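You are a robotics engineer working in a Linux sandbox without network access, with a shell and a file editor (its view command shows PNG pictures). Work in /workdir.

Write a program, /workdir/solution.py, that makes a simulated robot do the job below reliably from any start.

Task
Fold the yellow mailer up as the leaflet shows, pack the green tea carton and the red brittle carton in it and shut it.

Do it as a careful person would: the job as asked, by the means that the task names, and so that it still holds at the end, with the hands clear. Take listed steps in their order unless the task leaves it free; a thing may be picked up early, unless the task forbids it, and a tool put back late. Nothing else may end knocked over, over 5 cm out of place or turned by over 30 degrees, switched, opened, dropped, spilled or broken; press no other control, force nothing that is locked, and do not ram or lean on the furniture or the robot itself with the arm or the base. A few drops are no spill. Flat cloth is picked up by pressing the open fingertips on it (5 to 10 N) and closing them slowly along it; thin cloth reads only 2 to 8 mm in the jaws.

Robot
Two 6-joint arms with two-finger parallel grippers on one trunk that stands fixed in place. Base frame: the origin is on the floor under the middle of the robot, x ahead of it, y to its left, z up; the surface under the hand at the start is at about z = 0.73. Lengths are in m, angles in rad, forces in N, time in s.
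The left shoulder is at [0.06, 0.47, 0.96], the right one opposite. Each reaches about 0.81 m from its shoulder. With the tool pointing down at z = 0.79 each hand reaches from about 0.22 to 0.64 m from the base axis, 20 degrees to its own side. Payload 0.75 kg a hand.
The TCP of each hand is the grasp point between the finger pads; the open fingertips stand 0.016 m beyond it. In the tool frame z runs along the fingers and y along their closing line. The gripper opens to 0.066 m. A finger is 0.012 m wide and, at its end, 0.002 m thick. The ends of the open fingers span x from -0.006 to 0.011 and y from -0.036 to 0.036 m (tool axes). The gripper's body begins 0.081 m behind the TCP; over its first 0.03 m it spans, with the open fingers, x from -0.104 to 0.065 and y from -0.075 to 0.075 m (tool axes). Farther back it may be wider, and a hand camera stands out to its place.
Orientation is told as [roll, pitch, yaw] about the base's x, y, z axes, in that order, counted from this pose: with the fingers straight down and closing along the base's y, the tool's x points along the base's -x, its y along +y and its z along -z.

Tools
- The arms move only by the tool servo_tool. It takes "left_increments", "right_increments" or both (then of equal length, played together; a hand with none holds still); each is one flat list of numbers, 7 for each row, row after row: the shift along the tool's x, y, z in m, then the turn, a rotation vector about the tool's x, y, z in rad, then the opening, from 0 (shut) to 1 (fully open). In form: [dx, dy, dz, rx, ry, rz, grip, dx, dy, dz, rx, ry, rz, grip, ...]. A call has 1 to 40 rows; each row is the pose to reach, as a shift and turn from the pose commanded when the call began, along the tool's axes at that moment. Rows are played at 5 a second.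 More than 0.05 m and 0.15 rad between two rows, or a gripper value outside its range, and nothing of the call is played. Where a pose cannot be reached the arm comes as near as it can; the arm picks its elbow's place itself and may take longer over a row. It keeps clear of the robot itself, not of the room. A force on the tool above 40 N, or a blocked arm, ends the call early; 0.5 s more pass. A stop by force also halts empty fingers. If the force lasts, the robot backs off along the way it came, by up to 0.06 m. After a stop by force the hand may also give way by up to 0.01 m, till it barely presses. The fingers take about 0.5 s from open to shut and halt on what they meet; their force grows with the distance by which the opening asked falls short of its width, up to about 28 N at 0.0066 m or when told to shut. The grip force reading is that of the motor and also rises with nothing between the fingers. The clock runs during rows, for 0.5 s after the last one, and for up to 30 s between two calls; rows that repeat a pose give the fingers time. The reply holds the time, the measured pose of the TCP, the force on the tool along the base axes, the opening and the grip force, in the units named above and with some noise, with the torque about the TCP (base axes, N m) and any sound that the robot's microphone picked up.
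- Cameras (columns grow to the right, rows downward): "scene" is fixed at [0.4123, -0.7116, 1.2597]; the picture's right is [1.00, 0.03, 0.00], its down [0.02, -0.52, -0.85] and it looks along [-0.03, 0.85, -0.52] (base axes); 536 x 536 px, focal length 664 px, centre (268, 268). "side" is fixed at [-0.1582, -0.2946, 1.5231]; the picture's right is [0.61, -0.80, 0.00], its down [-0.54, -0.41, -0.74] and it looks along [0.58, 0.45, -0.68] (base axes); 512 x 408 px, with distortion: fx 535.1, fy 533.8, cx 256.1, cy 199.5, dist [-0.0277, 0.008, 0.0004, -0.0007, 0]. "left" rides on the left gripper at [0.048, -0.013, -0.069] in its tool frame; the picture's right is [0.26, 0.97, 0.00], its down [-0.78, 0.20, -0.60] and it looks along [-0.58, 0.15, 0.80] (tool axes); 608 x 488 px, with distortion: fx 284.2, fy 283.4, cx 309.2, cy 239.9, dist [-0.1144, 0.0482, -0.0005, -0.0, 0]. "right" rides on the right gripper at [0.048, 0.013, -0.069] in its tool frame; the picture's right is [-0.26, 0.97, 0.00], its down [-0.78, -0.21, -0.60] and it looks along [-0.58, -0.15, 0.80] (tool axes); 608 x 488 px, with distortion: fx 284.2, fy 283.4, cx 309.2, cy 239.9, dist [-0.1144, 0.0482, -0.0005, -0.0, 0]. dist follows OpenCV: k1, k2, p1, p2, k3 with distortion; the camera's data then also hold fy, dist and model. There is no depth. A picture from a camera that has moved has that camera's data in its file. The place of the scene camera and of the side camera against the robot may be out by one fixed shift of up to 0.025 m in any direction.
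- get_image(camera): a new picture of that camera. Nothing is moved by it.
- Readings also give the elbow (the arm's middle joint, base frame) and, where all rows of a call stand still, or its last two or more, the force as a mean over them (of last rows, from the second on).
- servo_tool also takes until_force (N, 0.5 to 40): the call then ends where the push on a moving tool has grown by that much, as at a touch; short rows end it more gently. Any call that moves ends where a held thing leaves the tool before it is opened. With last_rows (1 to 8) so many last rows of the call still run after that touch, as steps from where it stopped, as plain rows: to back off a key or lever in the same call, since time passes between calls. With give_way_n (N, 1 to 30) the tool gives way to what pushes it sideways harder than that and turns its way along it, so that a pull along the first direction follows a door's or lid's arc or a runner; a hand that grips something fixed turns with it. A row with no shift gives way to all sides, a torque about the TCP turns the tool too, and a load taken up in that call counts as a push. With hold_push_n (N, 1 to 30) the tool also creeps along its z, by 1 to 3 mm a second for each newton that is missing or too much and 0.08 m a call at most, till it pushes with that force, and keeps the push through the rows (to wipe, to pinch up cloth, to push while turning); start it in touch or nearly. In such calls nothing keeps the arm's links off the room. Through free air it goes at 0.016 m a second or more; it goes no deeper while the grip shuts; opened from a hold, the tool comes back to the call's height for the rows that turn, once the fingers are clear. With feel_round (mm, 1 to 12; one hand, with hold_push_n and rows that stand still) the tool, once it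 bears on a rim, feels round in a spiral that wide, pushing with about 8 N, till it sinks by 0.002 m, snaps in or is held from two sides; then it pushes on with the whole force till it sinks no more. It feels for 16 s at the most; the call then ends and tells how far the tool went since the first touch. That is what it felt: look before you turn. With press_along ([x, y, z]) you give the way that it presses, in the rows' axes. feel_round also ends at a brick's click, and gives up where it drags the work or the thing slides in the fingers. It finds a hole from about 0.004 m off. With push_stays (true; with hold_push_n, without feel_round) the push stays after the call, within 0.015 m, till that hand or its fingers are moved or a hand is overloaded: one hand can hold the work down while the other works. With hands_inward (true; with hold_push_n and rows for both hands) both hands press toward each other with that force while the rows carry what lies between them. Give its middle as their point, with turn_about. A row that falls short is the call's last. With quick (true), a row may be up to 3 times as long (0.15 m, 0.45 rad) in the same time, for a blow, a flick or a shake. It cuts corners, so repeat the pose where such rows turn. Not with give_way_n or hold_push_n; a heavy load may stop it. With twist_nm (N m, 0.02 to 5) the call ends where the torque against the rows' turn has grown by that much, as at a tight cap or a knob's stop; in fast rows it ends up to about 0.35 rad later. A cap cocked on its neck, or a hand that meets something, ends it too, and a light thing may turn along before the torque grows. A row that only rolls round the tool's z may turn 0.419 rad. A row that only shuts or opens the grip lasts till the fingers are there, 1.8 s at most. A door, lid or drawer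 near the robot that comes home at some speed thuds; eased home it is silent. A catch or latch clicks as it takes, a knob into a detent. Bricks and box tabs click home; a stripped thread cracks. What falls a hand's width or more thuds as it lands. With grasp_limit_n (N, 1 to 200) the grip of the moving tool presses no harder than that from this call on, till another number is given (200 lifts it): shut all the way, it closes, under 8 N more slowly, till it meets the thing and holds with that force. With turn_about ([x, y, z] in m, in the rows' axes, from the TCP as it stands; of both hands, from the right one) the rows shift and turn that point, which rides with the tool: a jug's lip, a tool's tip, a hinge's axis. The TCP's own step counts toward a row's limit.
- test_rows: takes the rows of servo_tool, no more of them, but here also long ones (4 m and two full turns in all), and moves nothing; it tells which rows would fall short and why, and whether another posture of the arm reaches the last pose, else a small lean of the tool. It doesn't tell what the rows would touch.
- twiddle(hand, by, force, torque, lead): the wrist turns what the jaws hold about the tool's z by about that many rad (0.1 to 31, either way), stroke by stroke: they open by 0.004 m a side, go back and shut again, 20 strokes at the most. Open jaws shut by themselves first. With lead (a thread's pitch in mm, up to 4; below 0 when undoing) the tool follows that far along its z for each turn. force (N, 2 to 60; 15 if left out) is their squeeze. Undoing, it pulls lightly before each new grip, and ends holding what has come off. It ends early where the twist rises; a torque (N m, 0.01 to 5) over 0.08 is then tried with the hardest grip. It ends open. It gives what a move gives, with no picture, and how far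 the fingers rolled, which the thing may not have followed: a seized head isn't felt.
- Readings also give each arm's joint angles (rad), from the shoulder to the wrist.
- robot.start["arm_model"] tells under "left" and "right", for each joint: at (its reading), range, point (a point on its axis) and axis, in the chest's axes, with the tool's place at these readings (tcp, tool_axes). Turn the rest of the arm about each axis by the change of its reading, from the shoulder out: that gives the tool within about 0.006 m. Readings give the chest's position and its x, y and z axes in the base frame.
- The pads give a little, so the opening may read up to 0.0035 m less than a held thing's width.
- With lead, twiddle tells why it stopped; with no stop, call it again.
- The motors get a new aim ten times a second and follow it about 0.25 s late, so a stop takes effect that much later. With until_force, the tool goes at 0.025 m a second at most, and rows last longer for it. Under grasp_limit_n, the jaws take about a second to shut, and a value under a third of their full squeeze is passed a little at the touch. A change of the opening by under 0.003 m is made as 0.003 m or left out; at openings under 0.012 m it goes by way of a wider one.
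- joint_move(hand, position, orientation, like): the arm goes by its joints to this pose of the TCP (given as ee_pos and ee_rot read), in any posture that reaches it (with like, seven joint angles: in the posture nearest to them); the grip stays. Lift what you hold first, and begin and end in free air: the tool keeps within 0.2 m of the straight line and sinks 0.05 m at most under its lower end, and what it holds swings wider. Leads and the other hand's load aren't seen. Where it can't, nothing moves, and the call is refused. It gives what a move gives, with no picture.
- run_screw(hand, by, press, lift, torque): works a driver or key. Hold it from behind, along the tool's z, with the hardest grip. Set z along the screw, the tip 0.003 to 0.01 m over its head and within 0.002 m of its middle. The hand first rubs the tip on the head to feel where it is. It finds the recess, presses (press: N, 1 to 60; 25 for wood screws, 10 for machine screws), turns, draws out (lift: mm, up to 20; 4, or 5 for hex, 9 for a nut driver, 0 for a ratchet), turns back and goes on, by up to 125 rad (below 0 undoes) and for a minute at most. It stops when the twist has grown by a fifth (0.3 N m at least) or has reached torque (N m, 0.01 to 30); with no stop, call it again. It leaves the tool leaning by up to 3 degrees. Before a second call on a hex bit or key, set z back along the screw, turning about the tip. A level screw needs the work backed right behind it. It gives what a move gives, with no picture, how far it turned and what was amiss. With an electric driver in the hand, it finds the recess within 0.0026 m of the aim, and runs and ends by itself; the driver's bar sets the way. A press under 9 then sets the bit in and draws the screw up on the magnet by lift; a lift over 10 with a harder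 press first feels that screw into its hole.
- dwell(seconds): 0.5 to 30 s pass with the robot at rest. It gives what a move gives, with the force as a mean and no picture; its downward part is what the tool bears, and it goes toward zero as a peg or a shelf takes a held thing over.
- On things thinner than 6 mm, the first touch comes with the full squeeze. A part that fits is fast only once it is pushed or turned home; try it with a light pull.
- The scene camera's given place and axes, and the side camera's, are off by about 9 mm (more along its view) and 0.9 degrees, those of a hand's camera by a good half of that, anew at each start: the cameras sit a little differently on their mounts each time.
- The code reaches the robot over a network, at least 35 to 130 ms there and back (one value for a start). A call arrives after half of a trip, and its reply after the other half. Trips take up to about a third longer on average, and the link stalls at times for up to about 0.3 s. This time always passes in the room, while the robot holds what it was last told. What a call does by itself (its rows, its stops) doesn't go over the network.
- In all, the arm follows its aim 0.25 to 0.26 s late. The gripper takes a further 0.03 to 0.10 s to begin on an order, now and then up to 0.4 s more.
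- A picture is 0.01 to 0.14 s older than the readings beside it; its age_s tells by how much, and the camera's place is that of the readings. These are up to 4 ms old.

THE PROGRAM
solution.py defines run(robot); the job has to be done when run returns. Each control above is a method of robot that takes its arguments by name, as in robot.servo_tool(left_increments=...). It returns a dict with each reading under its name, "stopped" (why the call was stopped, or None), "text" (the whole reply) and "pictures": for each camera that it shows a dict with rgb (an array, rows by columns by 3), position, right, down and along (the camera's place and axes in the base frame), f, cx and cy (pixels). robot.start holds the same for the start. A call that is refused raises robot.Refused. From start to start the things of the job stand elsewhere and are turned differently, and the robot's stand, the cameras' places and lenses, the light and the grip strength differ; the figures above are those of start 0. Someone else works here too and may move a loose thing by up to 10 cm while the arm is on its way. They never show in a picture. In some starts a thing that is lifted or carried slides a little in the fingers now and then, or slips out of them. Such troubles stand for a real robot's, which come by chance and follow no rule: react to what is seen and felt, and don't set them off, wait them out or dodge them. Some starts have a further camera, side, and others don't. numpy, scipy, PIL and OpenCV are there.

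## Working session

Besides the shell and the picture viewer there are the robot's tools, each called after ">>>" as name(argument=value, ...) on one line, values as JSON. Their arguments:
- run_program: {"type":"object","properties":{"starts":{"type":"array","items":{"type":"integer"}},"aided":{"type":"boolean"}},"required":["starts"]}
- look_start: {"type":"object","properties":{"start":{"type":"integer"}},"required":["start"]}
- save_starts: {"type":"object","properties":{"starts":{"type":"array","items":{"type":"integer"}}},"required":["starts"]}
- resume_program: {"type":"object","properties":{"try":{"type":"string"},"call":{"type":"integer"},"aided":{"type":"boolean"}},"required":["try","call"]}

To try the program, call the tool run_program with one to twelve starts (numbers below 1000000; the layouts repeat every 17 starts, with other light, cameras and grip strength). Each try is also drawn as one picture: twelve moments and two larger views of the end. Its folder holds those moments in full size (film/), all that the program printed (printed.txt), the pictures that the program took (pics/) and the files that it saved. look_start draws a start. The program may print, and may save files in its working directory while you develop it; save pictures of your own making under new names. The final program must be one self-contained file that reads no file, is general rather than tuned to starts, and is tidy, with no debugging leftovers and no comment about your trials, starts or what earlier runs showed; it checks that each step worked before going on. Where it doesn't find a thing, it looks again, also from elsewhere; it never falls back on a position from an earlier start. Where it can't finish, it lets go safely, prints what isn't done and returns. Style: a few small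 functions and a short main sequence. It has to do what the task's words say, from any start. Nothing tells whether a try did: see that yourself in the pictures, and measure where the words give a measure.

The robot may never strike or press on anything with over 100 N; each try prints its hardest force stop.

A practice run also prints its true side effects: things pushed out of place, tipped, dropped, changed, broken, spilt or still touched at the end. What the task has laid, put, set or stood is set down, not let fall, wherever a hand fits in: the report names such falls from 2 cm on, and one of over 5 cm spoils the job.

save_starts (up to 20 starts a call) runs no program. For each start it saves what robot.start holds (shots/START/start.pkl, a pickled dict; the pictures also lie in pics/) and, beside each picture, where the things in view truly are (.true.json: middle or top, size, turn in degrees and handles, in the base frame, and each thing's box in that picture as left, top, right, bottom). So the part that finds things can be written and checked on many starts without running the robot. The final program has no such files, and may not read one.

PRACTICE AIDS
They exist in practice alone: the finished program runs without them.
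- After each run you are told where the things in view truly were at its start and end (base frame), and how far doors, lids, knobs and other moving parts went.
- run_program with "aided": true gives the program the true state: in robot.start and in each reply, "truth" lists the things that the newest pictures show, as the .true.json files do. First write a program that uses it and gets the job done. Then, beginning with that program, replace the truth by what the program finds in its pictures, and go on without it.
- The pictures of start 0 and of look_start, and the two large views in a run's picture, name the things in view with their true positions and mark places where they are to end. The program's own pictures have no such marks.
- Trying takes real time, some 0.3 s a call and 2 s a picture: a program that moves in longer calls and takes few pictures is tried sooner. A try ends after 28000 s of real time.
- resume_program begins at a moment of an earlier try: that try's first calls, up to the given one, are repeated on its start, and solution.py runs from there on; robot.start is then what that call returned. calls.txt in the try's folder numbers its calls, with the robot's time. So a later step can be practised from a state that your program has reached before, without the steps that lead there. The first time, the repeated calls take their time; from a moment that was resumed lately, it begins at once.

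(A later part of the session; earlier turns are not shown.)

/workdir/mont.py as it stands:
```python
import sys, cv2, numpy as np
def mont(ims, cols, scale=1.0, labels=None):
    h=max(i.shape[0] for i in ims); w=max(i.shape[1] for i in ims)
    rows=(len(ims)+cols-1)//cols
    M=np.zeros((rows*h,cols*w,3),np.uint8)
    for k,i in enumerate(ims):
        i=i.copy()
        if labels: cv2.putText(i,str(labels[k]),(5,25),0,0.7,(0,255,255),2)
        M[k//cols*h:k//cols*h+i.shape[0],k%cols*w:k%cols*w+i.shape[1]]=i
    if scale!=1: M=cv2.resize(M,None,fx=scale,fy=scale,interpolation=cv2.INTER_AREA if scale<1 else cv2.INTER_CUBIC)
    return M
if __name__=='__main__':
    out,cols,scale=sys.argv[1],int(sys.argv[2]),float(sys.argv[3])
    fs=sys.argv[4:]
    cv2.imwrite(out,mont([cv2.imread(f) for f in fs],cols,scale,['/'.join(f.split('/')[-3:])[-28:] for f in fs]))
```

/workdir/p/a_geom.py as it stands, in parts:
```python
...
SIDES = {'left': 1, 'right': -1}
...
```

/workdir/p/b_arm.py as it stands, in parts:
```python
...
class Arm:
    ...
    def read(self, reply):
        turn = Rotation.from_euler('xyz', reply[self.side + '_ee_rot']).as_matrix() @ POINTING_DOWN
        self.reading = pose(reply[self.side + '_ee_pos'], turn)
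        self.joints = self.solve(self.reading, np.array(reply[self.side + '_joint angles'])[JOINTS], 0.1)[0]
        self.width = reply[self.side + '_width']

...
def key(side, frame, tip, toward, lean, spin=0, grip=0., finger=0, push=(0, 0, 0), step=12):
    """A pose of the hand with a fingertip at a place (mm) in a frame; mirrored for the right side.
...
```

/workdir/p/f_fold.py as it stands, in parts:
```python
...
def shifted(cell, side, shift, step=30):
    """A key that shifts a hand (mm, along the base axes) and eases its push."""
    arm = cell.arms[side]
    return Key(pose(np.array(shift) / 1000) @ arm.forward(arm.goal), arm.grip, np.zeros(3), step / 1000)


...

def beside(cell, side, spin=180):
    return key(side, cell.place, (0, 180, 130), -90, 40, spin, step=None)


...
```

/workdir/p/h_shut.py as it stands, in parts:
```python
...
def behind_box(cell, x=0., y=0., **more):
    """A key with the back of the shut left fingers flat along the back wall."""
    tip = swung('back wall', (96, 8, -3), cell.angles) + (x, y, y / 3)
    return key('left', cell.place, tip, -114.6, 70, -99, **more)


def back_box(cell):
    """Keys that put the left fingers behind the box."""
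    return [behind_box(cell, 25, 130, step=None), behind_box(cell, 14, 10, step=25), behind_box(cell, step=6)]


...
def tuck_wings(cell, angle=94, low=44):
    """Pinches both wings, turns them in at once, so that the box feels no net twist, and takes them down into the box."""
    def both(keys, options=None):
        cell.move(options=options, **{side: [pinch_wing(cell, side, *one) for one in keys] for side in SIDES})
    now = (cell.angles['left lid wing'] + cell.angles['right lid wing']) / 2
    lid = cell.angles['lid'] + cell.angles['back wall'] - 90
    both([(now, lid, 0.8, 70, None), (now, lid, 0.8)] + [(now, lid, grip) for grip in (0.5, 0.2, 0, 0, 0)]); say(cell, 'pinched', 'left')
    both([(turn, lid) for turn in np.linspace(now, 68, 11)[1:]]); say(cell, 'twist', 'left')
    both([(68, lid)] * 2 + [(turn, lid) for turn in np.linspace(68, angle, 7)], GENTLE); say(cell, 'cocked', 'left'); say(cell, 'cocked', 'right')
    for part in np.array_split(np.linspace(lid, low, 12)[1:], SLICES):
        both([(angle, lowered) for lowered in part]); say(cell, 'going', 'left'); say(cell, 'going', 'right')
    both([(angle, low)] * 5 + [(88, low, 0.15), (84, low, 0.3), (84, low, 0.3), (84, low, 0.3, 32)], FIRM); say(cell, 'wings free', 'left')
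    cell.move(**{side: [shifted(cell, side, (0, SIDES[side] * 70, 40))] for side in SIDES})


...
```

```bash
cd /workdir; cat p/dev.py p/x13.py p/x14.py p/x18.py p/x20.py; cat rep.py
```

```text
# ---- development helpers
import pickle, time, os
np.set_printoptions(precision=3, suppress=True, linewidth=200)
class Spy:
    "counts calls and logs pictures"
    def __init__(s, robot, n=0): s.r = robot; s.start = robot.start; s.Refused = robot.Refused; s.n = n; s.known = {}; s.pics = []; s.note(robot.start); s.t0 = time.time()
    def note(s, r):
        s.fresh = [t['name'] for t in r.get('truth', [])]
        for t in r.get('truth', []): s.known[t['name']] = t
    def __getattr__(s, k):
        def f(**kw):
            r = getattr(s.r, k)(**kw); s.n += 1; s.note(r)
            if k == 'get_image': s.pics = (s.pics + [(kw['camera'], r['pictures'][kw['camera']])])[-4:]
            extra = [l for l in r['text'].split('\n') if l and not l.startswith(('t:', 'left_', 'right_', 'chest', 'left joints', 'right joints'))]
            if extra and k != 'get_image': print('TEXT', s.n, extra)
            return r
        return f
def I(v): return ','.join(str(round(x)) for x in v)
def short(n): return ''.join(w[0] for w in n.split()).upper() if ' ' in n else n
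def use_truth(cell, place=True):
    K = cell.robot.known; m = K['yellow mailer']
    if place: cell.place = on_table(*m['centre'][:2], m['yaw'] + 90)
    for n in CREASES:
        if 'yellow mailer ' + n in K: cell.angles[n] = K['yellow mailer ' + n]['now']
SAID = {}
def say(cell, label='', side=None):
    K = cell.robot.known; m = K.get('yellow mailer'); s = ''
    if side:
        a = cell.arms[side]; t = [.003, 0, .016]; p = apply(inv(cell.place) @ a.where(), t)*1000
        s = f"err {I(p - apply(inv(cell.place) @ a.forward(a.goal), t)*1000)} w{a.width*1000:.0f} F {I(cell.reply[side+'_contact_force'])}"
    ang = ' '.join(f"{short(n)}{'' if 'yellow mailer '+n in cell.robot.fresh else '?'} {K['yellow mailer '+n]['now']:.{int(abs(K['yellow mailer '+n]['now']) < 10)}f}" for n in CREASES if 'yellow mailer '+n in K and abs(K['yellow mailer '+n]['now'] - SAID.get(n, 0)) > 1.9 and not SAID.update({n: K['yellow mailer '+n]['now']}))
    print(cell.robot.n, f"t{cell.reply['t']:.0f}", label, s, m and f"| {I(np.array(m['centre'][:2])*1000)} {m['yaw']+90:.0f}{' tilt %.0f' % m['tilt'] if m['tilt'] > .5 else ''} |", ang, flush=True)
def keep(cell, name):
    if 'dump' in dir(type(cell.robot.r)): return
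    d = {k: v for k, v in cell.__dict__.items() if k not in ('robot', 'arms')}
    pickle.dump((d, {h: a.__dict__ for h, a in cell.arms.items()}, cell.robot.n, cell.robot.known), open(name + '.state', 'wb')); print('STATE', name, 'at call', cell.robot.n)
def back(robot, path):
    d, arms, n, known = pickle.load(open(path, 'rb')); cell = Cell.__new__(Cell); cell.__dict__.update(d); cell.arms = {}
    for h in arms: cell.arms[h] = Arm.__new__(Arm); cell.arms[h].__dict__.update(arms[h])
    cell.robot = Spy(robot, n); cell.robot.known = {**known, **cell.robot.known}
    return cell


def from_old(robot, path, n):
    d = pickle.load(open(path, 'rb')); st = pickle.load(open(f'/workdir/shots/{n}/start.pkl', 'rb'))
    class R: start = st
    cell = Cell(R); cell.robot = Spy(robot, d['n']); cell.reply = d['last']; cell.robot.note(d['last'])
    for h, a in cell.arms.items():
        a.read(d['last']); a.offsets = d['off'][h]; a.mount = d['mount'][h]; a.command = d['cmd'][h]; a.goal = a.solve(a.command, a.joints)[0] + a.offsets; a.grip = d['grip'][h]
    cell.place = d['M']; return cell
def peek(cell, *cams, label='peek'):
    for c in cams: cell.robot.get_image(camera=c)
    say(cell, label)
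def logged(cell, views, loose, found):
    K = cell.robot.known; m = K.get('yellow mailer'); T = {n: K['yellow mailer '+n]['now'] for n in CREASES if 'yellow mailer '+n in K}
    pics = [(c, {**p, 'rgb': cv2.imencode('.png', p['rgb'])[1]}) for c, p in cell.robot.pics[-len(views):]]
    pickle.dump(dict(pics=pics, frames=[v.frame for v in views], doubts=[v.doubt[[0, 3]] for v in views], place=cell.place, angles=cell.angles, loose=loose, truth=T, m=m, found=tuple(found[:5])), open('/tmp/survey.pkl' if 'dump' in dir(type(cell.robot.r)) else f'survey{cell.robot.n:03d}.pkl', 'wb'))
    ang = ' '.join(f"{short(n)} {a:.0f}" + (f"({T[n]:.0f})" if n in T and abs(T[n]-a) > 2.5 else '') for n, a in found.angles.items() if abs(T.get(n, a) - a) > 3.5 or abs(a - cell.angles[n]) > 3.5)
    p = np.r_[found.place[:2, 3]*1000, heading(found.place)]
    print(cell.robot.n, f'  SEE {found.score:.0f} {found.share:.2f}', I(p), 'moved', I(p - np.r_[cell.place[:2, 3]*1000, heading(cell.place)]), m and f"vs {I(p - np.r_[np.array(m['centre'][:2])*1000, m['yaw']+90])}", ang, flush=True)
def quiet():
    import sys
    if 'sim' not in sys.modules: sys.stdout = open('log.txt', 'w', buffering=1)
def margin(cell, side, keys):
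    "smallest joint margin along the keys, or None"
    arm = cell.arms[side]
    try: rows = arm.route([keys[0]._replace(step=None)] + keys[1:]); n = len(arm.route([keys[0]._replace(step=None)]))
    except Trouble: return None
    J = np.array([r[0] for r in rows[n-1:]]); m = np.minimum(J - arm.limits[0], arm.limits[1] - J).min(0)
    return f'{m.min():.2f}j{m.argmin()}'
def sayc(cell, carton, place):
    t = cell.robot.known.get(carton.name)
    print('    ', carton.name[:3], I(place[:3, 3]*1000), round(heading(place)), t and f"true {I(np.array(t['centre'])*1000)} {t['yaw']:.0f} tilt {t['tilt']:.0f}")
def contacts():
    import mujoco
    m, d = r.m, r.d; f = np.zeros(6); out = {}
    for i, (a, b) in enumerate(d.contact.geom):
        mujoco.mj_contactForce(m, d, i, f); k = m.geom(a).name + '/' + m.geom(b).name
        o = out.setdefault(k, [0, 0]); o[0] += f[0]; o[1] = o[1] + f[0]*apply(inv(cell.place), d.contact.pos[i])*1000
    print('   C', '; '.join(f"{'/'.join(short(n) if n in PANELS else n[:12] for n in k.split('/'))} {v[0]:.1f} @{I(v[1]/v[0])}" for k, v in out.items() if v[0] > .3 and not k.endswith('carton')))
def ghost(cell, side, k):
    "worst force that joint friction can feign at a pose, and joints"
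    arm = cell.arms[side]
    try: q = arm.posture(k.pose)
    except Trouble: return 'X'
    A = np.linalg.inv(arm.chain(q)[1].T)[:3] * STIFFNESS * PLAY
    return f"{max(np.linalg.norm(A @ s) for s in product((1, -1), repeat=6)):.0f}N[{I(q*57.3)}]"
def dry(cell, step, *args):
    "plans a step without moving: smallest joint margin, least elbow bend and wrist bend of each arm"
    import copy
    c = copy.copy(cell); c.arms = copy.deepcopy(cell.arms); c.angles = dict(cell.angles); J = {s: [] for s in SIDES}
    def move(carrying=False, options=None, **keys):
        for side, way in keys.items():
            for k in way:
                rows = c.arms[side].route([k]); c.arms[side].increments(rows)
                J[side] += [r[0] for r in (rows if k.step else rows[-1:])]
    c.move = move; g = globals(); old = g['say'], g['survey']; g['say'] = g['survey'] = lambda *a, **k: None
    try: step(c, *args)
    except Trouble as e: return 'X' + str(e)[4]
    finally: g['say'], g['survey'] = old
    out = []; dry.J = J
    for s, q in J.items():
        if q: q = np.array(q); m = np.minimum(q - c.arms[s].limits[0], c.arms[s].limits[1] - q).min(0); G = max(np.linalg.norm(np.array(list(product((1, -1), repeat=6))) @ (np.linalg.inv(c.arms[s].chain(j)[1].T)[:3] * STIFFNESS * PLAY).T, axis=1).max() for j in q[::3]); out.append(f'{s[0]}{m.min()*57.3:.0f}j{m.argmin()} {G:.0f}N')
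    return ' '.join(out)
def expect(cell, **angles):
    full = {short(n): n for n in CREASES}
    for k, v in angles.items(): cell.angles[full[k]] = v
def s_drag(cell, x=.38):
    cell.move(right=away(cell, 'right', .12))
    drag(cell, on_table(x, 0.12, 0))
def s_crease(cell):
    crease_front_wall(cell, 45, 25); expect(cell, LLW=0, FW=18)
    cell.move(left=[key('left', cell.place, (-120, 25, 100), 0, 4, 180, 1, 1, step=None)])
    survey(cell, 'left', 'front wall'); keep(cell, 'creased')
def s_front(cell):
    cell.move(right=press(cell, 'right', 28, 75, -95, 47, -90)); say(cell, 'hold', 'right')
    for angle in (156, 162):
        push_front_wall(cell, angle, 5); expect(cell, FW=86, LFE=-5, RFE=-5); survey(cell, 'left')
        if cell.angles['front wall'] >= 85: break
    keep(cell, 'front')
def s_back(cell):
    cell.move(right=away(cell, 'right', .12) + press(cell, 'right', 5, 170, -90, 45, -90, 1)); say(cell, 'hold', 'right')
    push_back_wall(cell, 156, 5); expect(cell, BW=86, LBE=-5, RBE=-5); survey(cell, 'left'); keep(cell, 'walls')
def s_ears(cell, side):
    o = OTHER[side]; S = side[0].upper()
    if side == 'right': cell.move(right=leave_back_wall(cell, 'right') + [beside(cell, 'right')]); say(cell, 'let go')
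    cell.move(**{o: away(cell, o, .1) + take_front_wall(cell, o)}); say(cell, 'pinch', o)
    for end in ('back', 'front'): push_ear(cell, side, end, 155 if end == 'back' else 158, 4); say(cell, end, side); 'hits' in globals() and hits()
    expect(cell, **{S+'FE': 88, S+'BE': 88}); survey(cell, side); keep(cell, side + '_ears')
def s_raise(cell, side):
    S = side[0].upper()
    raise_side(cell, side, 3); expect(cell, **{S+'OW': 48, S+'WT': 5, S+'IW': 5}); survey(cell, side); keep(cell, side + '_raised')
def s_roll(cell, side):
    S = side[0].upper()
    if side == 'left':
        cell.move(right=leave_front_wall(cell, 'right') + [beside(cell, 'right', -90)]); survey(cell, 'right', 'back wall')
        cell.move(right=take_back_wall(cell, 'right')); say(cell, 'back held', 'right'); H()
    roll_side(cell, side); expect(cell, **{S+'OW': 90, S+'WT': 90, S+'IW': 90}); survey(cell, side); keep(cell, side + '_done')
def s_open(cell):
    far = max(apply(cell.place, np.pad(np.array(panel.outline) / 1000, ((0, 0), (0, 1))))[:, 0].max() for panel in PANELS.values())
    for c in CARTONS: park(cell, c)
    bring(cell, on_table(np.clip(far - 0.29, 0.31, 0.33), 0.12, 0))
    cell.move(right=press(cell, 'right', 180, 115, -60, 38, 90)); say(cell, 'hold', 'right')
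    for force in (8, 11, 14):
        pry(cell, 'left lid wing', (187, 138), -90, force)
        if cell.angles['left lid wing'] > 8: break
    cell.move(right=away(cell, 'right') + press(cell, 'right', -22, 75, -80, 45, -90)); say(cell, 'hold', 'right')
    for _ in range(3):
        swing_lid(cell, 100, 4); survey(cell, 'left', 'back wall', 'left lid wing')
        if cell.angles['back wall'] > 25: break
    cell.move(right=away(cell, 'right', .12)); bring(cell, on_table(.385, 0.12, 0)); keep(cell, 'lid')
def s_pack(cell):
    cell.move(right=[key('right', cell.place, (0, 260, 170), -90, 30, 180, step=None)])
    slide_box(cell, 'left', on_table(.385, .04, 0)); cell.move(left=leave_front_wall(cell, 'left') + [beside(cell, 'left')]); survey(cell, 'left'); keep(cell, 'box')
    pack(cell, CARTONS[1], .0026); cell.move(left=[beside(cell, 'left')]); survey(cell, 'right'); pack(cell, CARTONS[0], .0216); cell.move(right=[beside(cell, 'right', -90)]); survey(cell, 'left'); keep(cell, 'packed')
def H(): 'hits' in globals() and hits()
def H(): 'hits' in globals() and hits()
def go(cell):
    expect(cell, FW=0, LFE=0, RFE=0); cell.move(right=away(cell, 'right', .1))
    s_crease(cell); H(); s_front(cell); H(); s_back(cell); H()
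    for side in SIDES: s_ears(cell, side); s_raise(cell, side); H(); s_roll(cell, side); H()
def run(robot):
    quiet(); go(back(robot, '/workdir/runs/033_start9/front.state'))
def true(cell, n): return cell.robot.known['yellow mailer ' + n]['now']
def s_pack(cell):
    cell.move(right=[key('right', cell.place, (0, 260, 170), -90, 30, 180, step=None)])
    carry(cell, CARTONS[0], *pick_up(cell, CARTONS[0], [on_table(.335, -.115, 90)])); H()
    slide_box(cell, 'left', on_table(.355, .06, 0)); cell.move(left=leave_front_wall(cell, 'left') + [beside(cell, 'left')]); survey(cell, 'left'); keep(cell, 'box'); H()
    pack(cell, CARTONS[1], .0026); cell.move(left=[beside(cell, 'left')]); survey(cell, 'left'); H(); pack(cell, CARTONS[0], .0216); H()
    survey(cell, 'right'); keep(cell, 'packed'); H()
def s_wings(cell):
    cell.move(right=take_lid(cell, 'right'), left=[key('left', cell.place, (50, 160, 260), -90, 35, -90, 1, step=None)]); say(cell, 'lid held', 'right'); H()
    fold_tuck(cell); cell.move(left=[key('left', cell.place, (60, 190, 240), -90, 45, -90, 1, step=None)]); H()
    fold_wing(cell, 'left'); H()
    cell.move(right=leave_lid(cell, 'right')); H()
    fold_wing(cell, 'right'); H()
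    cell.move(left=leave_wing(cell, 'left'), right=leave_wing(cell, 'right')); say(cell, 'wings free'); H()
    cell.move(left=[key('left', cell.place, (-20, 170, 240), -90, 35, -90, 1, step=None)])
    expect(cell, LLW=95, RLW=95, TF=50, lid=3); survey(cell, 'left'); keep(cell, 'wings')
def s_shut(cell, angle=116):
    use_truth(cell, False); lower_lid(cell, angle); H(); cell.robot.dwell(seconds=5); peek(cell, 'scene', 'side', 'left', 'right')
def go(cell):
    s_roll(cell, 'left')
    if not cell.clicks: return
    s_ears(cell, 'right'); s_raise(cell, 'right'); s_roll(cell, 'right')
    if cell.clicks < 3: return
    s_pack(cell); s_wings(cell); s_shut(cell)
def run(robot):
    quiet(); go(back(robot, '/workdir/runs/038_start9/left_raised.state'))
SLICES = 3
def s_tuck(cell):
    fold_tuck(cell); H(); expect(cell, TF=58); survey(cell, 'left'); keep(cell, 'tuck')
def s_place(cell):
    cell.move(left=take_front_wall(cell, 'left')); slide_box(cell, 'left', on_table(.358, .03, 0)); cell.move(left=leave_front_wall(cell, 'left')[:-1] + [pinch_front_wall(cell, 'left', 32, .6, 0)]); cell.move(left=[shifted(cell, 'left', (-10, 110, 10))]); survey(cell, 'left'); H(); keep(cell, 'placed')
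def s_wings(cell):
    tuck_wings(cell); H(); expect(cell, LLW=87, RLW=87, lid=38); survey(cell, 'right'); keep(cell, 'wings')
def s_close(cell):
    if min(cell.robot.known['yellow mailer %s lid wing' % s]['now'] for s in SIDES) < 75: return
    steer_tuck(cell); H(); expect(cell, TF=92, lid=75); survey(cell, 'right'); keep(cell, 'steered'); press_lid(cell); H(); cell.robot.dwell(seconds=5)
    expect(cell, TF=90, lid=88); survey(cell, 'right'); keep(cell, 'shut'); cell.robot.dwell(seconds=10); peek(cell, 'scene', 'side', 'left', 'right')
def run(robot):
    quiet(); cell = back(robot, '/workdir/runs/044_start9/tuck.state'); s_place(cell); s_wings(cell); s_close(cell)
"replica harness: python3 rep.py experiment.py 'code'"
import sim, sys, glob
for f in sorted(glob.glob('/workdir/p/[a-w]_*.py')) + ['/workdir/p/dev.py', sys.argv[1]]: exec(compile(open(f).read(), f, 'exec'))
def new(n=9, **k):
    global r, cell
    r = sim.Robot(n, **k); cell = Cell(Spy(r)); use_truth(cell); return cell
def save(name): pickle.dump((r.dump(), {h: a.__dict__ for h, a in cell.arms.items()}, {k: v for k, v in cell.__dict__.items() if k not in ('robot', 'arms')}), open(f'/workdir/v/{name}.rep', 'wb'))
def load(name, **k):
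    new(place=(.38, .12, 0), **k); x, arms, d = pickle.load(open(f'/workdir/v/{name}.rep', 'rb')); r.load(x); cell.__dict__.update(d); cell.robot.note(r.start)
    for h in arms: cell.arms[h].__dict__.update(arms[h])
    return cell
def put(name, x, y, yaw, z=0):
    r.d.joint(name).qpos[:] = [x, y, .74+z, np.cos(np.radians(yaw/2)), 0, 0, np.sin(np.radians(yaw/2))]; r.d.joint(name).qvel[:] = 0
def parked(): put('red brittle carton', .56, -.13, 0); put('green tea carton', .4, .56, 0)
def setup(place=(.367, .09, 0), latch=(), k={}, packed=False, **ang):
    new(place=place, **k); r.d.joint('base').qpos[:] = r.m.qpos0[:7]; r.d.qvel[:] = 0; r.d.qpos[r.ci] = 0; r.rest[:] = 0; parked(); full = {short(n): n for n in CREASES}
    for h in latch:
        for n, a in (('outer wall', 90), ('wall top', 90), ('inner wall', 90), ('front ear', 90), ('back ear', 90)): ang.setdefault(short(h + ' ' + n), a)
        r.d.eq_active[r.m.equality(h + ' tab').id] = 1
    for k, a in ang.items():
        i = r.names.index(full[k]); r.d.qpos[r.ci[i]] = np.radians(a); r.rest[:, i] = np.radians(a)
    if packed: put('green tea carton', place[0] - .005, place[1], 90, .003); put('red brittle carton', place[0] - .005, place[1], 90, .021)
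    r.step(.5); cell.robot.note(r.reply()); use_truth(cell); r.hits = {}
sheet = dict(n=250)
def hits(every=False):
    H = {}
    for k, v in r.hits.items():
        k = '/'.join(short(n) if n in PANELS else n.replace('left ', 'l.').replace('right ', 'r.').replace('finger-1', 'f').replace('finger1', 'f') for n in k.split('/')); H[k] = max(H.get(k, -99), v)
    if H: print("   HITS", ' '.join(f'{k} {v:.0f}' if v >= 0 else f'{k} ~{-v:.0f}mm' for k, v in H.items()))
    r.hits = {}
try: exec(sys.argv[2])
finally:
    if r.frames: r.sheet(**sheet)
    else: cv2.imwrite('/workdir/v/s.png', np.zeros((8, 8, 3), 'u1'))
    hits()
```

```bash
cd /workdir; cat sim.py | head -150
```

```text
"Own rough replica of the cell, for designing motions."
import sys, pickle, numpy as np, mujoco, cv2
sys.path.insert(0, '/workdir/src')
from kin import *
from geo import start as load_start, truth as load_truth
from mont import mont
LID = 'lid'; TH = 2.6; cardmu = 0.45; LEAF = 0.61
def rect(x0, x1, y0, y1): return [(x0, y0), (x1, y0), (x1, y1), (x0, y1)]
def sym(P): return P + [(x, -y) for x, y in P]
PAN = {'base': (None, None, None, 0, rect(-56.5, 56.5, -93.2, 93.2)),
       'front wall': ('base', (-56.5, 0), (0, 1, 0), 180, rect(-121, -56.5, -90, 90)),
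       'back wall': ('base', (56.5, 0), (0, -1, 0), 180, rect(56.5, 121.5, -90, 90)),
       'lid': ('back wall', (121.5, 0), (0, -1, 0), 164, rect(121.5, 231.4, -82, 82)),
       'tuck flap': ('lid', (231.4, 0), (0, -1, 0), 155, sym([(231.4, 77.5), (269, 77.5), (279.5, 74.7), (287.2, 67), (290, 56.5)]))}
for side, s in (('left', 1), ('right', -1)):
    f = lambda P, m=1: [(m*x, s*y) for x, y in P]; ear = [(60, 90), (60, 138), (63, 142), (104, 142), (117, 117), (119, 90)]
    PAN[side+' front ear'] = ('front wall', (0, s*90), (s, 0, 0), 59, f(ear, -1))
    PAN[side+' back ear'] = ('back wall', (0, s*90), (s, 0, 0), 59, f(ear))
    PAN[side+' outer wall'] = ('base', (0, s*93.2), (s, 0, 0), 113, f(rect(-57.5, 57.5, 93.2, 158.3)))
    PAN[side+' wall top'] = (side+' outer wall', (0, s*158.3), (s, 0, 0), 108, f(rect(-53.8, 53.8, 158.3, 165)))
    PAN[side+' inner wall'] = (side+' wall top', (0, s*165), (s, 0, 0), 108, f([(-53.8, 165), (53.8, 165), (51, 228.4), (-51, 228.4)]))
    PAN[side+' lid wing'] = ('lid', (0, s*82), (s, 0, 0), 99, f([(124.6, 82), (127.5, 95), (134.6, 108), (147.8, 122), (170, 138), (205, 138), (224, 83)]))
KP = np.array([100, 265, 227, 40, 80, 20.]); FR = np.array([.006, .011, .007, .003, .002, .004]); BI = np.array([0, -.007, .002, 0, 0, 0])
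S = lambda v: ' '.join(f'{x:.6g}' for x in np.ravel(v))
def quat(R): return np.roll(Rot.from_matrix(R).as_quat(), 1)
FINGER = [(x, y, 16-h) for x, y, h in [(-1.7, 0, 0), (8.7, 0, 0), (-1.7, 2, 0), (8.7, 2, 0), (-28, 4.6, 60), (28.5, 4.6, 58), (-26, 24, 52), (26, 24, 52), (-28, 25.5, 62), (28.5, 25.5, 62),
          (-20, 6, 82), (20, 6, 82), (-20, 25.5, 82), (20, 25.5, 82), (-20, 6, 97), (20, 6, 97), (-20, 25.5, 97), (20, 25.5, 97)]]
MUGS = [.29,.31,.30,.29,.28,.25,.228,.285,.32,.32,.33,.31,.30,.31,.24,.30,.31]
def build(st, th, kc, mu, M=None, MUG=-.228):
    A = []; W = []; ACT = []; EQ = []; EX = []
    def panel(n):
        par, o, ax, L, P = PAN[n]; V = [(x, y, z) for x, y in P for z in (0, TH)]
        A.append(f'<mesh name="{n}" vertex="{S(np.array(V)/1000)}"/>'); k = kc*L/1000*57.3
        if par: j = f'<joint name="{n}" pos="{S(np.r_[o, TH/2]/1000)}" axis="{S(ax)}" stiffness="{3*k}" damping="{k*0.03}" armature="2e-5" frictionloss="1e-6" solreffriction="0.004 1" solimpfriction="0.999 0.9999 0.001" range="{-.1 if n == LID else -1.5} {1.92 if "inner" in n else 3.02}"/>'; pq = ''
        else: j = '<freejoint name="base"/>'; pq = f'pos="{S(M[:3, 3])}" quat="{S(quat(M[:3, :3]))}"'
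        return f'<body name="{n}" {pq}>{j}<geom name="{n}" type="mesh" mesh="{n}" density="173" friction="{cardmu}" rgba="0.9 0.72 0.2 1"/>' + ''.join(panel(c) for c in PAN if PAN[c][0] == n) + '</body>'
    W.append(panel('base'))
    for side, s in (('left', 1), ('right', -1)):
        EX += [(side+' outer wall', side+' inner wall')]
        EQ.append(f'<connect name="{side} tab" site1="{side} tab" site2="{side} slot" active="false" solref="0.01 1"/>')
        W[0] = W[0].replace(f'<geom name="{side} inner wall"', f'<site name="{side} tab" pos="0 {s*.2284} .0013"/><geom name="{side} tabs" type="box" pos="0 {s*.2295} .0013" size=".04 .0015 .0013" mass="0" contype="8" conaffinity="0" friction=".45" rgba="0.9 0.72 0.2 1"/><geom name="{side} inner wall"').replace('<geom name="base"', f'<site name="{side} slot" pos="0 {s*.0865} .003"/><geom name="base"')
    W[0] = W[0].replace('<geom name="base"', '<geom name="slots" type="box" pos="0 0 -.0024" size=".05 .0843 .005" mass="0" contype="0" conaffinity="8" friction=".45" rgba="0.9 0.72 0.2 1"/><geom name="base"')
    for n, size, m, col in (('green tea carton', (.0525, .022, .0095), .045, '0.1 0.5 0.3'), ('red brittle carton', (.055, .021, .0085), .075, '0.7 0.1 0.1')):
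        t = th[n]; W.append(f'<body name="{n}" pos="{S([*t["centre"][:2], .73+size[2]])}" quat="{S(quat(exp([0, 0, np.radians(t["yaw"])])))}"><freejoint name="{n}"/><geom name="{n}" type="box" size="{S(size)}" mass="{m}" friction="0.38" rgba="{col} 1"/></body>')
    for f in (1, -1):
        A.append(f'<mesh name="finger{f}" vertex="{S((np.array(FINGER)+[0, .5, 0])*[1, f, 1]/1000)}"/>')
        A.append(f'<mesh name="pad{f}" vertex="{S(np.array([(x, y*f, 16-h) for x, h in ((-1.2, 1), (8.2, 1), (-16, 40), (19, 40)) for y in (0, 1.8)])/1000)}"/>')
    for h in ('left', 'right'):
        k = Kin(st, h); x = ''; ct = 2 if h == 'left' else 4; col = '0.35 0.35 0.5 1' if h == 'left' else '0.5 0.35 0.35 1'
        G = lambda n, t: f'<geom name="{h} {n}" {t} rgba="{col}" friction="{mu}" priority="1" mass="0.02" contype="{ct}" conaffinity="{7-ct}"/>'
        cap = lambda n, a, b, r: G(n, f'type="capsule" fromto="{S(a)} {S(b)}" size="{r}"')
        box = lambda n, x0, x1, y0, y1, h0, h1: G(n, f'type="box" pos="{S(np.array([x0+x1, y0+y1, 32-h0-h1])/2000)}" size="{S(np.array([x1-x0, y1-y0, h1-h0])/2000)}"')
        for i in range(6):
            x += f'<body name="{h}{i}" gravcomp="1"><inertial pos="{S(k.pt[min(i+1, 5)])}" mass="{[.8, .6, .3, .3, .15, .3][i]}" diaginertia=".001 .001 .001"/><joint name="{h}{i}" pos="{S(k.pt[i])}" axis="{S(k.ax[i])}" ref="{k.at[i]}" frictionloss="{FR[i]*KP[i]}" damping="{KP[i]*0.09}" armature="{KP[i]*0.002}" solreffriction="0.004 1" solimpfriction="0.99 0.999 0.001"/>'
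            ACT.append(f'<position name="{h}{i}" joint="{h}{i}" kp="{KP[i]}"/>')
            if i == 1: x += cap('upper', k.pt[1], k.pt[2], .03)
            if i == 3: x += cap('fore', k.pt[2], k.pt[4], .03)
        sy = -13 if h == 'left' else 13
        x += f'<body name="{h} tool" pos="{S(k.T0[:3, 3])}" quat="{S(quat(k.T0[:3, :3]))}" gravcomp="1">' + box('rail', -28, 28, -75, 75, 97, 115) + box('motor', -35, 15, -20, 20, 115, 200) + box('block', -112, -35, -22, 22, 113, 155) + box('cam', 28, 65, sy-12, sy+12, 85, 110)
        for f in (1, -1): x += f'<body name="{h} f{f}" gravcomp="1"><joint name="{h} f{f}" type="slide" axis="0 {f} 0" range="0 0.033" damping="30" armature="0.3"/>' + G(f'finger{f}', f'type="mesh" mesh="finger{f}"') + G(f'p finger{f}', f'type="mesh" mesh="pad{f}"').replace(f'friction="{mu}"', 'friction="1.2"') + '</body>'
        EQ.append(f'<joint joint1="{h} f1" joint2="{h} f-1" solref="0.004 1" solimp="0.99 0.999 0.001"/>'); EX.append((f'{h} f1', f'{h} f-1'))
        ACT.append(f'<position name="{h} grip" joint="{h} f1" kp="17000" forcerange="-56 56"/>')
        W.append(x + '</body>'*7)
    return f'''<mujoco><compiler angle="radian"/><option timestep="0.002" integrator="implicitfast" cone="elliptic" impratio="20" noslip_iterations="3"/>
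<default><geom solref="0.004 1" solimp="0.98 0.995 0.001"/></default><asset>{"".join(A)}</asset>
<worldbody><geom name="table" type="plane" pos="0 0 0.73" size="2 2 .1" friction="0.38" rgba="0.45 0.3 0.22 1"/><geom name="shelf" type="box" pos="0.02 0 0.815" size="0.14 0.6 0.018" rgba=".3 .3 .3 1"/><body pos="{LEAF} 0.135 0.73" euler="0 0 0.1"><body euler="0 0.44 0"><geom name="leaflet" type="box" pos="0.003 0 0.16" size="0.003 0.19 0.16" rgba=".5 .5 .5 1"/></body></body><body><geom name="tray" type="box" pos="0.4 {MUG-.07} 0.738" size="0.22 0.11 0.008" rgba=".5 .5 .5 1"/><geom name="mugs" type="box" pos="0.38 {MUG-.065} 0.77" size="0.12 0.065 0.04" rgba=".5 .5 .5 1"/></body>{"".join(W)}</worldbody>
<contact>{"".join(f'<exclude body1="{a}" body2="{b}"/>' for a, b in EX)}</contact><equality>{"".join(EQ)}</equality><actuator>{"".join(ACT)}</actuator></mujoco>'''
class Refused(Exception): pass
class Robot:
    Refused = Refused
    def __init__(s, n=9, kc=0.03, mu=.25, yld=23.5, place=None, keep=0.56):
        s.keep = keep
        st = load_start(n); th = load_truth(n); t = th['yellow mailer']; s.yld = np.radians(yld)
        mug = -.228 if place else -MUGS[n % 17]
        global LEAF; LEAF = .61 if place else max(.61, t['centre'][0] + .31)
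        place = place or (*t['centre'][:2], t['yaw']+90)
        s.m = m = mujoco.MjModel.from_xml_string(build(st, th, kc, mu, pose([*place[:2], .73], exp([0, 0, np.radians(place[2])])), mug)); s.d = d = mujoco.MjData(m)
        s.kin = {h: Kin(st, h) for h in ('left', 'right')}; s.names = [n for n in PAN if n != 'base']
        s.ci = np.array([m.joint(n).qposadr[0] for n in s.names]); s.qi = {h: np.array([m.joint(f'{h}{i}').qposadr[0] for i in range(6)]) for h in s.kin}
        s.ai = {h: m.actuator(h+'0').id for h in s.kin}; s.cmd = {}; s.aim = {}; s.f = {}; s.g = {}; s.gf = {}
        for h, k in s.kin.items():
            s.aim[h] = k.at.copy(); s.f[h] = k.at.copy(); s.cmd[h] = k.T0; s.g[h] = 1.; s.gf[h] = 1.
            d.joint(h+' f1').qpos = d.joint(h+' f-1').qpos = .033
        s.rest = np.zeros((2, len(s.ci))); s.frames = []; s.every = None; s.hits = {}; s.views = [(-150, 35), (-90, 5), (180, 10)]; s.calls = 0
        N = [m.geom(i).name for i in range(m.ngeom)]; arm = lambda n: n.split()[-1] in ('upper', 'fore', 'rail', 'motor', 'block', 'cam', 'finger1', 'finger-1')
        s.pairs = [(a, b) for a in range(m.ngeom) for b in range(m.ngeom) if arm(N[a]) and (not arm(N[b]) and N[b] != 'slots' and ('finger' not in N[a] or N[b] in ('shelf', 'leaflet', 'tray', 'mugs')) and 'upper' not in N[a] or arm(N[b]) and N[a][0] == 'l' and N[b][0] == 'r')]
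        s.step(0.3); s.start = dict(st, **s.reply())
    def step(s, dt):
        m, d = s.m, s.d
        for _ in range(round(dt/0.01)):
            for h in s.kin:
                s.f[h] += (s.aim[h]-s.f[h])*0.08; d.ctrl[s.ai[h]:s.ai[h]+6] = s.f[h]-BI
                s.gf[h] += np.clip(s.g[h]-s.gf[h], -.02, .02); d.ctrl[s.ai[h]+6] = s.gf[h]*.033 - (.003 if s.gf[h] < 1e-6 else 0)
            q = d.qpos[s.ci]; a = np.abs(q); fast = np.sign(q)*np.clip(s.keep*(a-.21), 0, 9); slow = np.sign(q)*np.clip(s.keep*1.17*(a-.21), 0, 9)
            R = s.rest[0]; R = np.where(q > 0, np.maximum(R, fast), np.minimum(R, np.where(fast < 0, fast, R))); R = R + np.where(q > 0, np.maximum(slow-R, 0), 0)*0.01/3.5; R = np.minimum(R, q+s.yld*1.2)
            s.rest = np.array([R, np.clip(s.rest[1], q-.0105, q+.0105)]); band = np.clip(.14*(R-.8), 0, .11); m.qpos_spring[s.ci] = (s.rest[0]-band+2*s.rest[1])/3; J = [m.joint(n).id for n in s.names] if not hasattr(s, 'J') else s.J; s.J = J; m.dof_frictionloss[m.jnt_dofadr[J]] = np.abs(band)*m.jnt_stiffness[J]/3+1e-7
            mujoco.mj_step(m, d, 5)
            for h in s.kin:
                e = m.equality(h+' tab').id
                if not d.eq_active[e] and np.linalg.norm(d.site(h+' tab').xpos-d.site(h+' slot').xpos) < .0015: d.eq_active[e] = 1; s.heard = 'heard: click, click'
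        f = np.zeros(6)
        for i, (a, b) in enumerate(d.contact.geom):
            na, nb = m.geom(a).name, m.geom(b).name; arm = [n.split()[-1] in ('upper', 'fore', 'rail', 'motor', 'block', 'cam', 'finger1', 'finger-1') for n in (na, nb)]
            if any(arm): mujoco.mj_contactForce(m, d, i, f); key = f'{na}/{nb}'; s.hits[key] = max(s.hits.get(key, 0), f[0], 0)
        for a, b in s.pairs:
            if np.linalg.norm(d.geom_xpos[a]-d.geom_xpos[b]) < m.geom_rbound[a]+m.geom_rbound[b]+.012 or b == 0:
                x = mujoco.mj_geomDistance(m, d, a, b, .012, None)
                if 0 < x < .012: key = f'{m.geom(a).name}/{m.geom(b).name}'; s.hits[key] = max(s.hits.get(key, -99), -x*1000)
        if s.every and d.time >= s.next: s.snap(); s.next = d.time + s.every - 1e-6
    def film(s, every): s.every = every; s.next = s.d.time
    def snap(s): s.frames.append((s.d.time, s.d.qpos.copy()))
    def T(s, n): b = s.d.body(n); return pose(b.xpos, b.xmat.reshape(3, 3))
    def angles(s): return dict(zip(s.names, np.degrees(s.d.qpos[s.ci])))
    def reply(s):
        d = s.d; r = dict(t=d.time, stopped=None, text=s.__dict__.pop('heard', ''))
        for h, k in s.kin.items():
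            q = d.qpos[s.qi[h]]; T = k.fk(q); r[h+'_ee_pos'] = T[:3, 3]; r[h+'_ee_rot'] = to_rpy(T[:3, :3]); r[h+'_joint angles'] = np.insert(q, 2, 0)
            r[h+'_width'] = float(2*d.joint(h+' f1').qpos[0]); r[h+'_finger_force'] = abs(d.actuator(h+' grip').force[0])/2
            r[h+'_contact_force'] = (-np.linalg.pinv(k.jac(q).T) @ (KP*(s.f[h]-BI-q)))[:3].round(1)
        def ent(n, name, c):
            T = s.T(n); return dict(name=name, centre=(T @ np.r_[c, 1])[:3], yaw=np.degrees(np.arctan2(T[1, 0], T[0, 0])), tilt=np.degrees(np.arccos(min(1, T[2, 2]))))
        r['truth'] = [ent('base', 'yellow mailer', [0, 0, .0013])] + [ent(n, n, [0, 0, 0]) for n in ('green tea carton', 'red brittle carton')]
        r['truth'][0]['yaw'] -= 90
        r['truth'] += [dict(name='yellow mailer '+n, now=a) for n, a in s.angles().items()]
        return r
    def servo_tool(s, left_increments=None, right_increments=None, grasp_limit_n=None, **kw):
        R = {h: np.reshape(r, (-1, 7)) for h, r in (('left', left_increments), ('right', right_increments)) if r is not None}; s.calls += 1
        for h, r in R.items():
            if len(r) > 40: raise Refused('rows')
            P = [np.eye(4)] + [pose(x[:3], exp(x[3:6])) for x in r]
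            for a, b in zip(P, P[1:]):
                e = diff(a, b); roll = np.linalg.norm((inv(a) @ b)[:2, 2]) < 1e-4 and np.linalg.norm(e[:3]) < 1e-4
                if np.linalg.norm(e[:3]) > .05 or np.linalg.norm(e[3:]) > (.419 if roll else .15): raise Refused(f'step {e}')
            if grasp_limit_n: s.m.actuator(h+' grip').forcerange = np.array([-2, 2])*min(28, grasp_limit_n)
        C = dict(s.cmd)
        for i in range(len(next(iter(R.values())))):
            Q = {}
            for h, r in R.items():
                s.cmd[h] = C[h] @ pose(r[i, :3], exp(r[i, 3:6])); Q[h], e = s.kin[h].ik(s.cmd[h], s.aim[h]); s.g[h] = r[i, 6]
                if e > 1e-3: print('   SHORT', h, i, e)
            for w in (.5, 1):
                for h in R: s.aim[h] = s.aim[h] + (Q[h]-s.aim[h])*w
                s.step(.1)
        for _ in range(6): s.step(.1)
        return s.reply()
    def dwell(s, seconds): s.step(seconds); return s.reply()
    def get_image(s, camera):
        p = dict(s.start['pictures'][camera]); C = pose(p['position'], Rot.from_matrix(np.array([p['right'], p['down'], p['along']]).T).as_matrix())
        if camera in s.kin: C = s.T(camera+' tool') @ inv(s.kin[camera].T0) @ C
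        H, W = p['rgb'].shape[:2]; k = 2 if camera in s.kin else 1
```

```bash
cd /workdir; python3 - <<'E'
s=open('p/h_shut.py').read()
s=s.replace("    return [behind_box(cell, 25, 130, step=None), behind_box(cell, 14, 10, step=25), behind_box(cell, step=6)]","    return [beside(cell, 'left', -99, 220), behind_box(cell, 25, 130, step=None), behind_box(cell, 14, 10, step=25), behind_box(cell, step=6)]")
s=s.replace("shifted(cell, side, (0, SIDES[side] * 70, 40))","shifted(cell, side, (0, SIDES[side] * 110, 40))")
open('p/h_shut.py','w').write(s)
s=open('p/f_fold.py').read()
s=s.replace("def beside(cell, side, spin=180):\n    return key(side, cell.place, (0, 180, 130), -90, 40, spin, step=None)","def beside(cell, side, spin=180, y=180):\n    return key(side, cell.place, (0, y, 130), -90, 40, spin, step=None)")
open('p/f_fold.py','w').write(s)
E
cat p/x13.py p/x20.py > /tmp/x.py; time python3 rep.py /tmp/x.py "load('tuck'); use_truth(cell); s_place(cell); s_wings(cell); save('wings'); s_close(cell)"
```

```text
8   SEE 166 0.73 355,27,0 moved -3,-3,0 vs -1,0,0 TF 66(63)
   HITS l.rail/TF ~3mm FW/l.p f 24
9 t17 pinched err 0,5,-3 w1 F -2,5,6 | 354,29 0 | FW 86 BW 86 TF 61 LFE 89 LBE 89 LOW 89 LWT 90 LIW 90 RFE 89 RBE 89 ROW 89 RWT 90 RIW 90
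10 t20 twist err 1,2,0 w2 F -8,14,4 | 365,26 2 tilt 3 | LLW 67 RLW 69
11 t22 cocked err 2,5,-1 w8 F -6,13,2 | 368,24 2 tilt 3 | LLW 85 RLW 90
11 t22 cocked err 1,-6,-4 w8 F -8,-16,2 | 368,24 2 tilt 3 | 
12 t24 going err 3,4,0 w8 F 2,4,10 | 370,24 2 tilt 4 | lid 15
12 t24 going err 3,-6,-3 w8 F 2,-4,7 | 370,24 2 tilt 4 | 
13 t25 going err 3,4,0 w8 F 2,3,11 | 370,23 1 tilt 3 | BW 91 lid 28
13 t25 going err 3,-6,-3 w8 F 2,-3,7 | 370,23 1 tilt 3 | 
14 t26 going err 3,2,2 w9 F -1,12,14 | 369,24 1 tilt 4 | lid 39 LLW 87
14 t26 going err 3,-6,-3 w8 F -1,-15,10 | 369,24 1 tilt 4 | 
15 t29 wings free err 0,0,0 w20 F 4,-9,-11 | 363,26 0 | lid 33 RLW 86
   HITS RLW/r.p f 39 RLW/r.f 34 LLW/l.p f 42 LLW/l.f 36 TF/l.f 0
20   SEE 120 0.68 361,26,0 moved 6,-2,0 vs -2,0,0 FW 83(86) BW 92 lid 31 TF 62 RWT 95(90)
22 t42 backed err 0,0,0 w-2 F 17,-8,-9 | 359,26 0 | lid 18 LLW 49 RLW 50
24 t45 bent err 7,3,15 w66 F 1,-1,15 | 357,29 0 | BW 87 lid 26 TF 63
25 t46 bent err 20,4,28 w61 F 12,12,10 | 355,30 -0 | BW 83 lid 23 TF 78
26 t47 bent err 13,5,28 w59 F 7,8,12 | 354,31 -1 | lid 30 TF 87 RLW 48
27 t49 in err 20,8,42 w59 F 0,-6,34 | 352,33 -1 | lid 34 TF 94 LWT 95 LIW 84 LLW 42 RWT 96 RIW 84 RLW 43
28 t50 in err 19,11,48 w59 F -4,-10,38 | 350,36 -1 | lid 37 LLW 36 RLW 37
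28 t50 in err 2,-1,1 w-2 F 15,-8,-8 | 350,36 -1 | 
30 t54 off err 0,0,0 w66 F 1,0,-7 | 322,32 5 | lid 26 TF 63 LIW 86 LLW 46 RWT 94 RIW 86 RLW 46
   HITS l.rail/LLW 5 lid/r.f 5 TF/r.f 0 BW/l.f 5 lid/r.p f 35 TF/r.p f 27 lid/l.f 0 l.rail/lid ~12mm r.cam/TF 6 l.rail/LOW ~9mm l.rail/LWT ~12mm l.rail/BW ~12mm
34   SEE 65 0.48 322,33,6 moved -39,8,6 vs 0,1,0 BW 93(84) lid 82(26) TF 89(63) LIW 90(86) LLW 86(46) RIW 92(86) RLW 85(46)
35 t57 down err 5,8,18 w-2 F -2,-3,20 | 339,32 5 tilt 2 | lid 31 TF 80
36 t64 pressed err 2,7,14 w-2 F -3,-4,21 | 339,32 5 tilt 3 | lid 35 TF 88 LLW 37 RLW 37
37 t66 off err -6,3,0 w-2 F -1,1,-7 | 339,32 5 | lid 25 TF 63 LLW 46 RLW 46
   HITS TF/r.f 66 TF/r.p f 28 r.rail/TF 17 r.rail/lid ~7mm
42   SEE 49 0.43 341,33,5 moved 19,0,0 vs 4,1,0 BW 92(82) lid 83(25) TF 87(63) LIW 90(86) LLW 86(46) RIW 93(86) RLW 85(46)
47 t66 peek  | 335,32 5 | 
real	0m27.672s
user	0m33.040s
sys	0m0.500s
```

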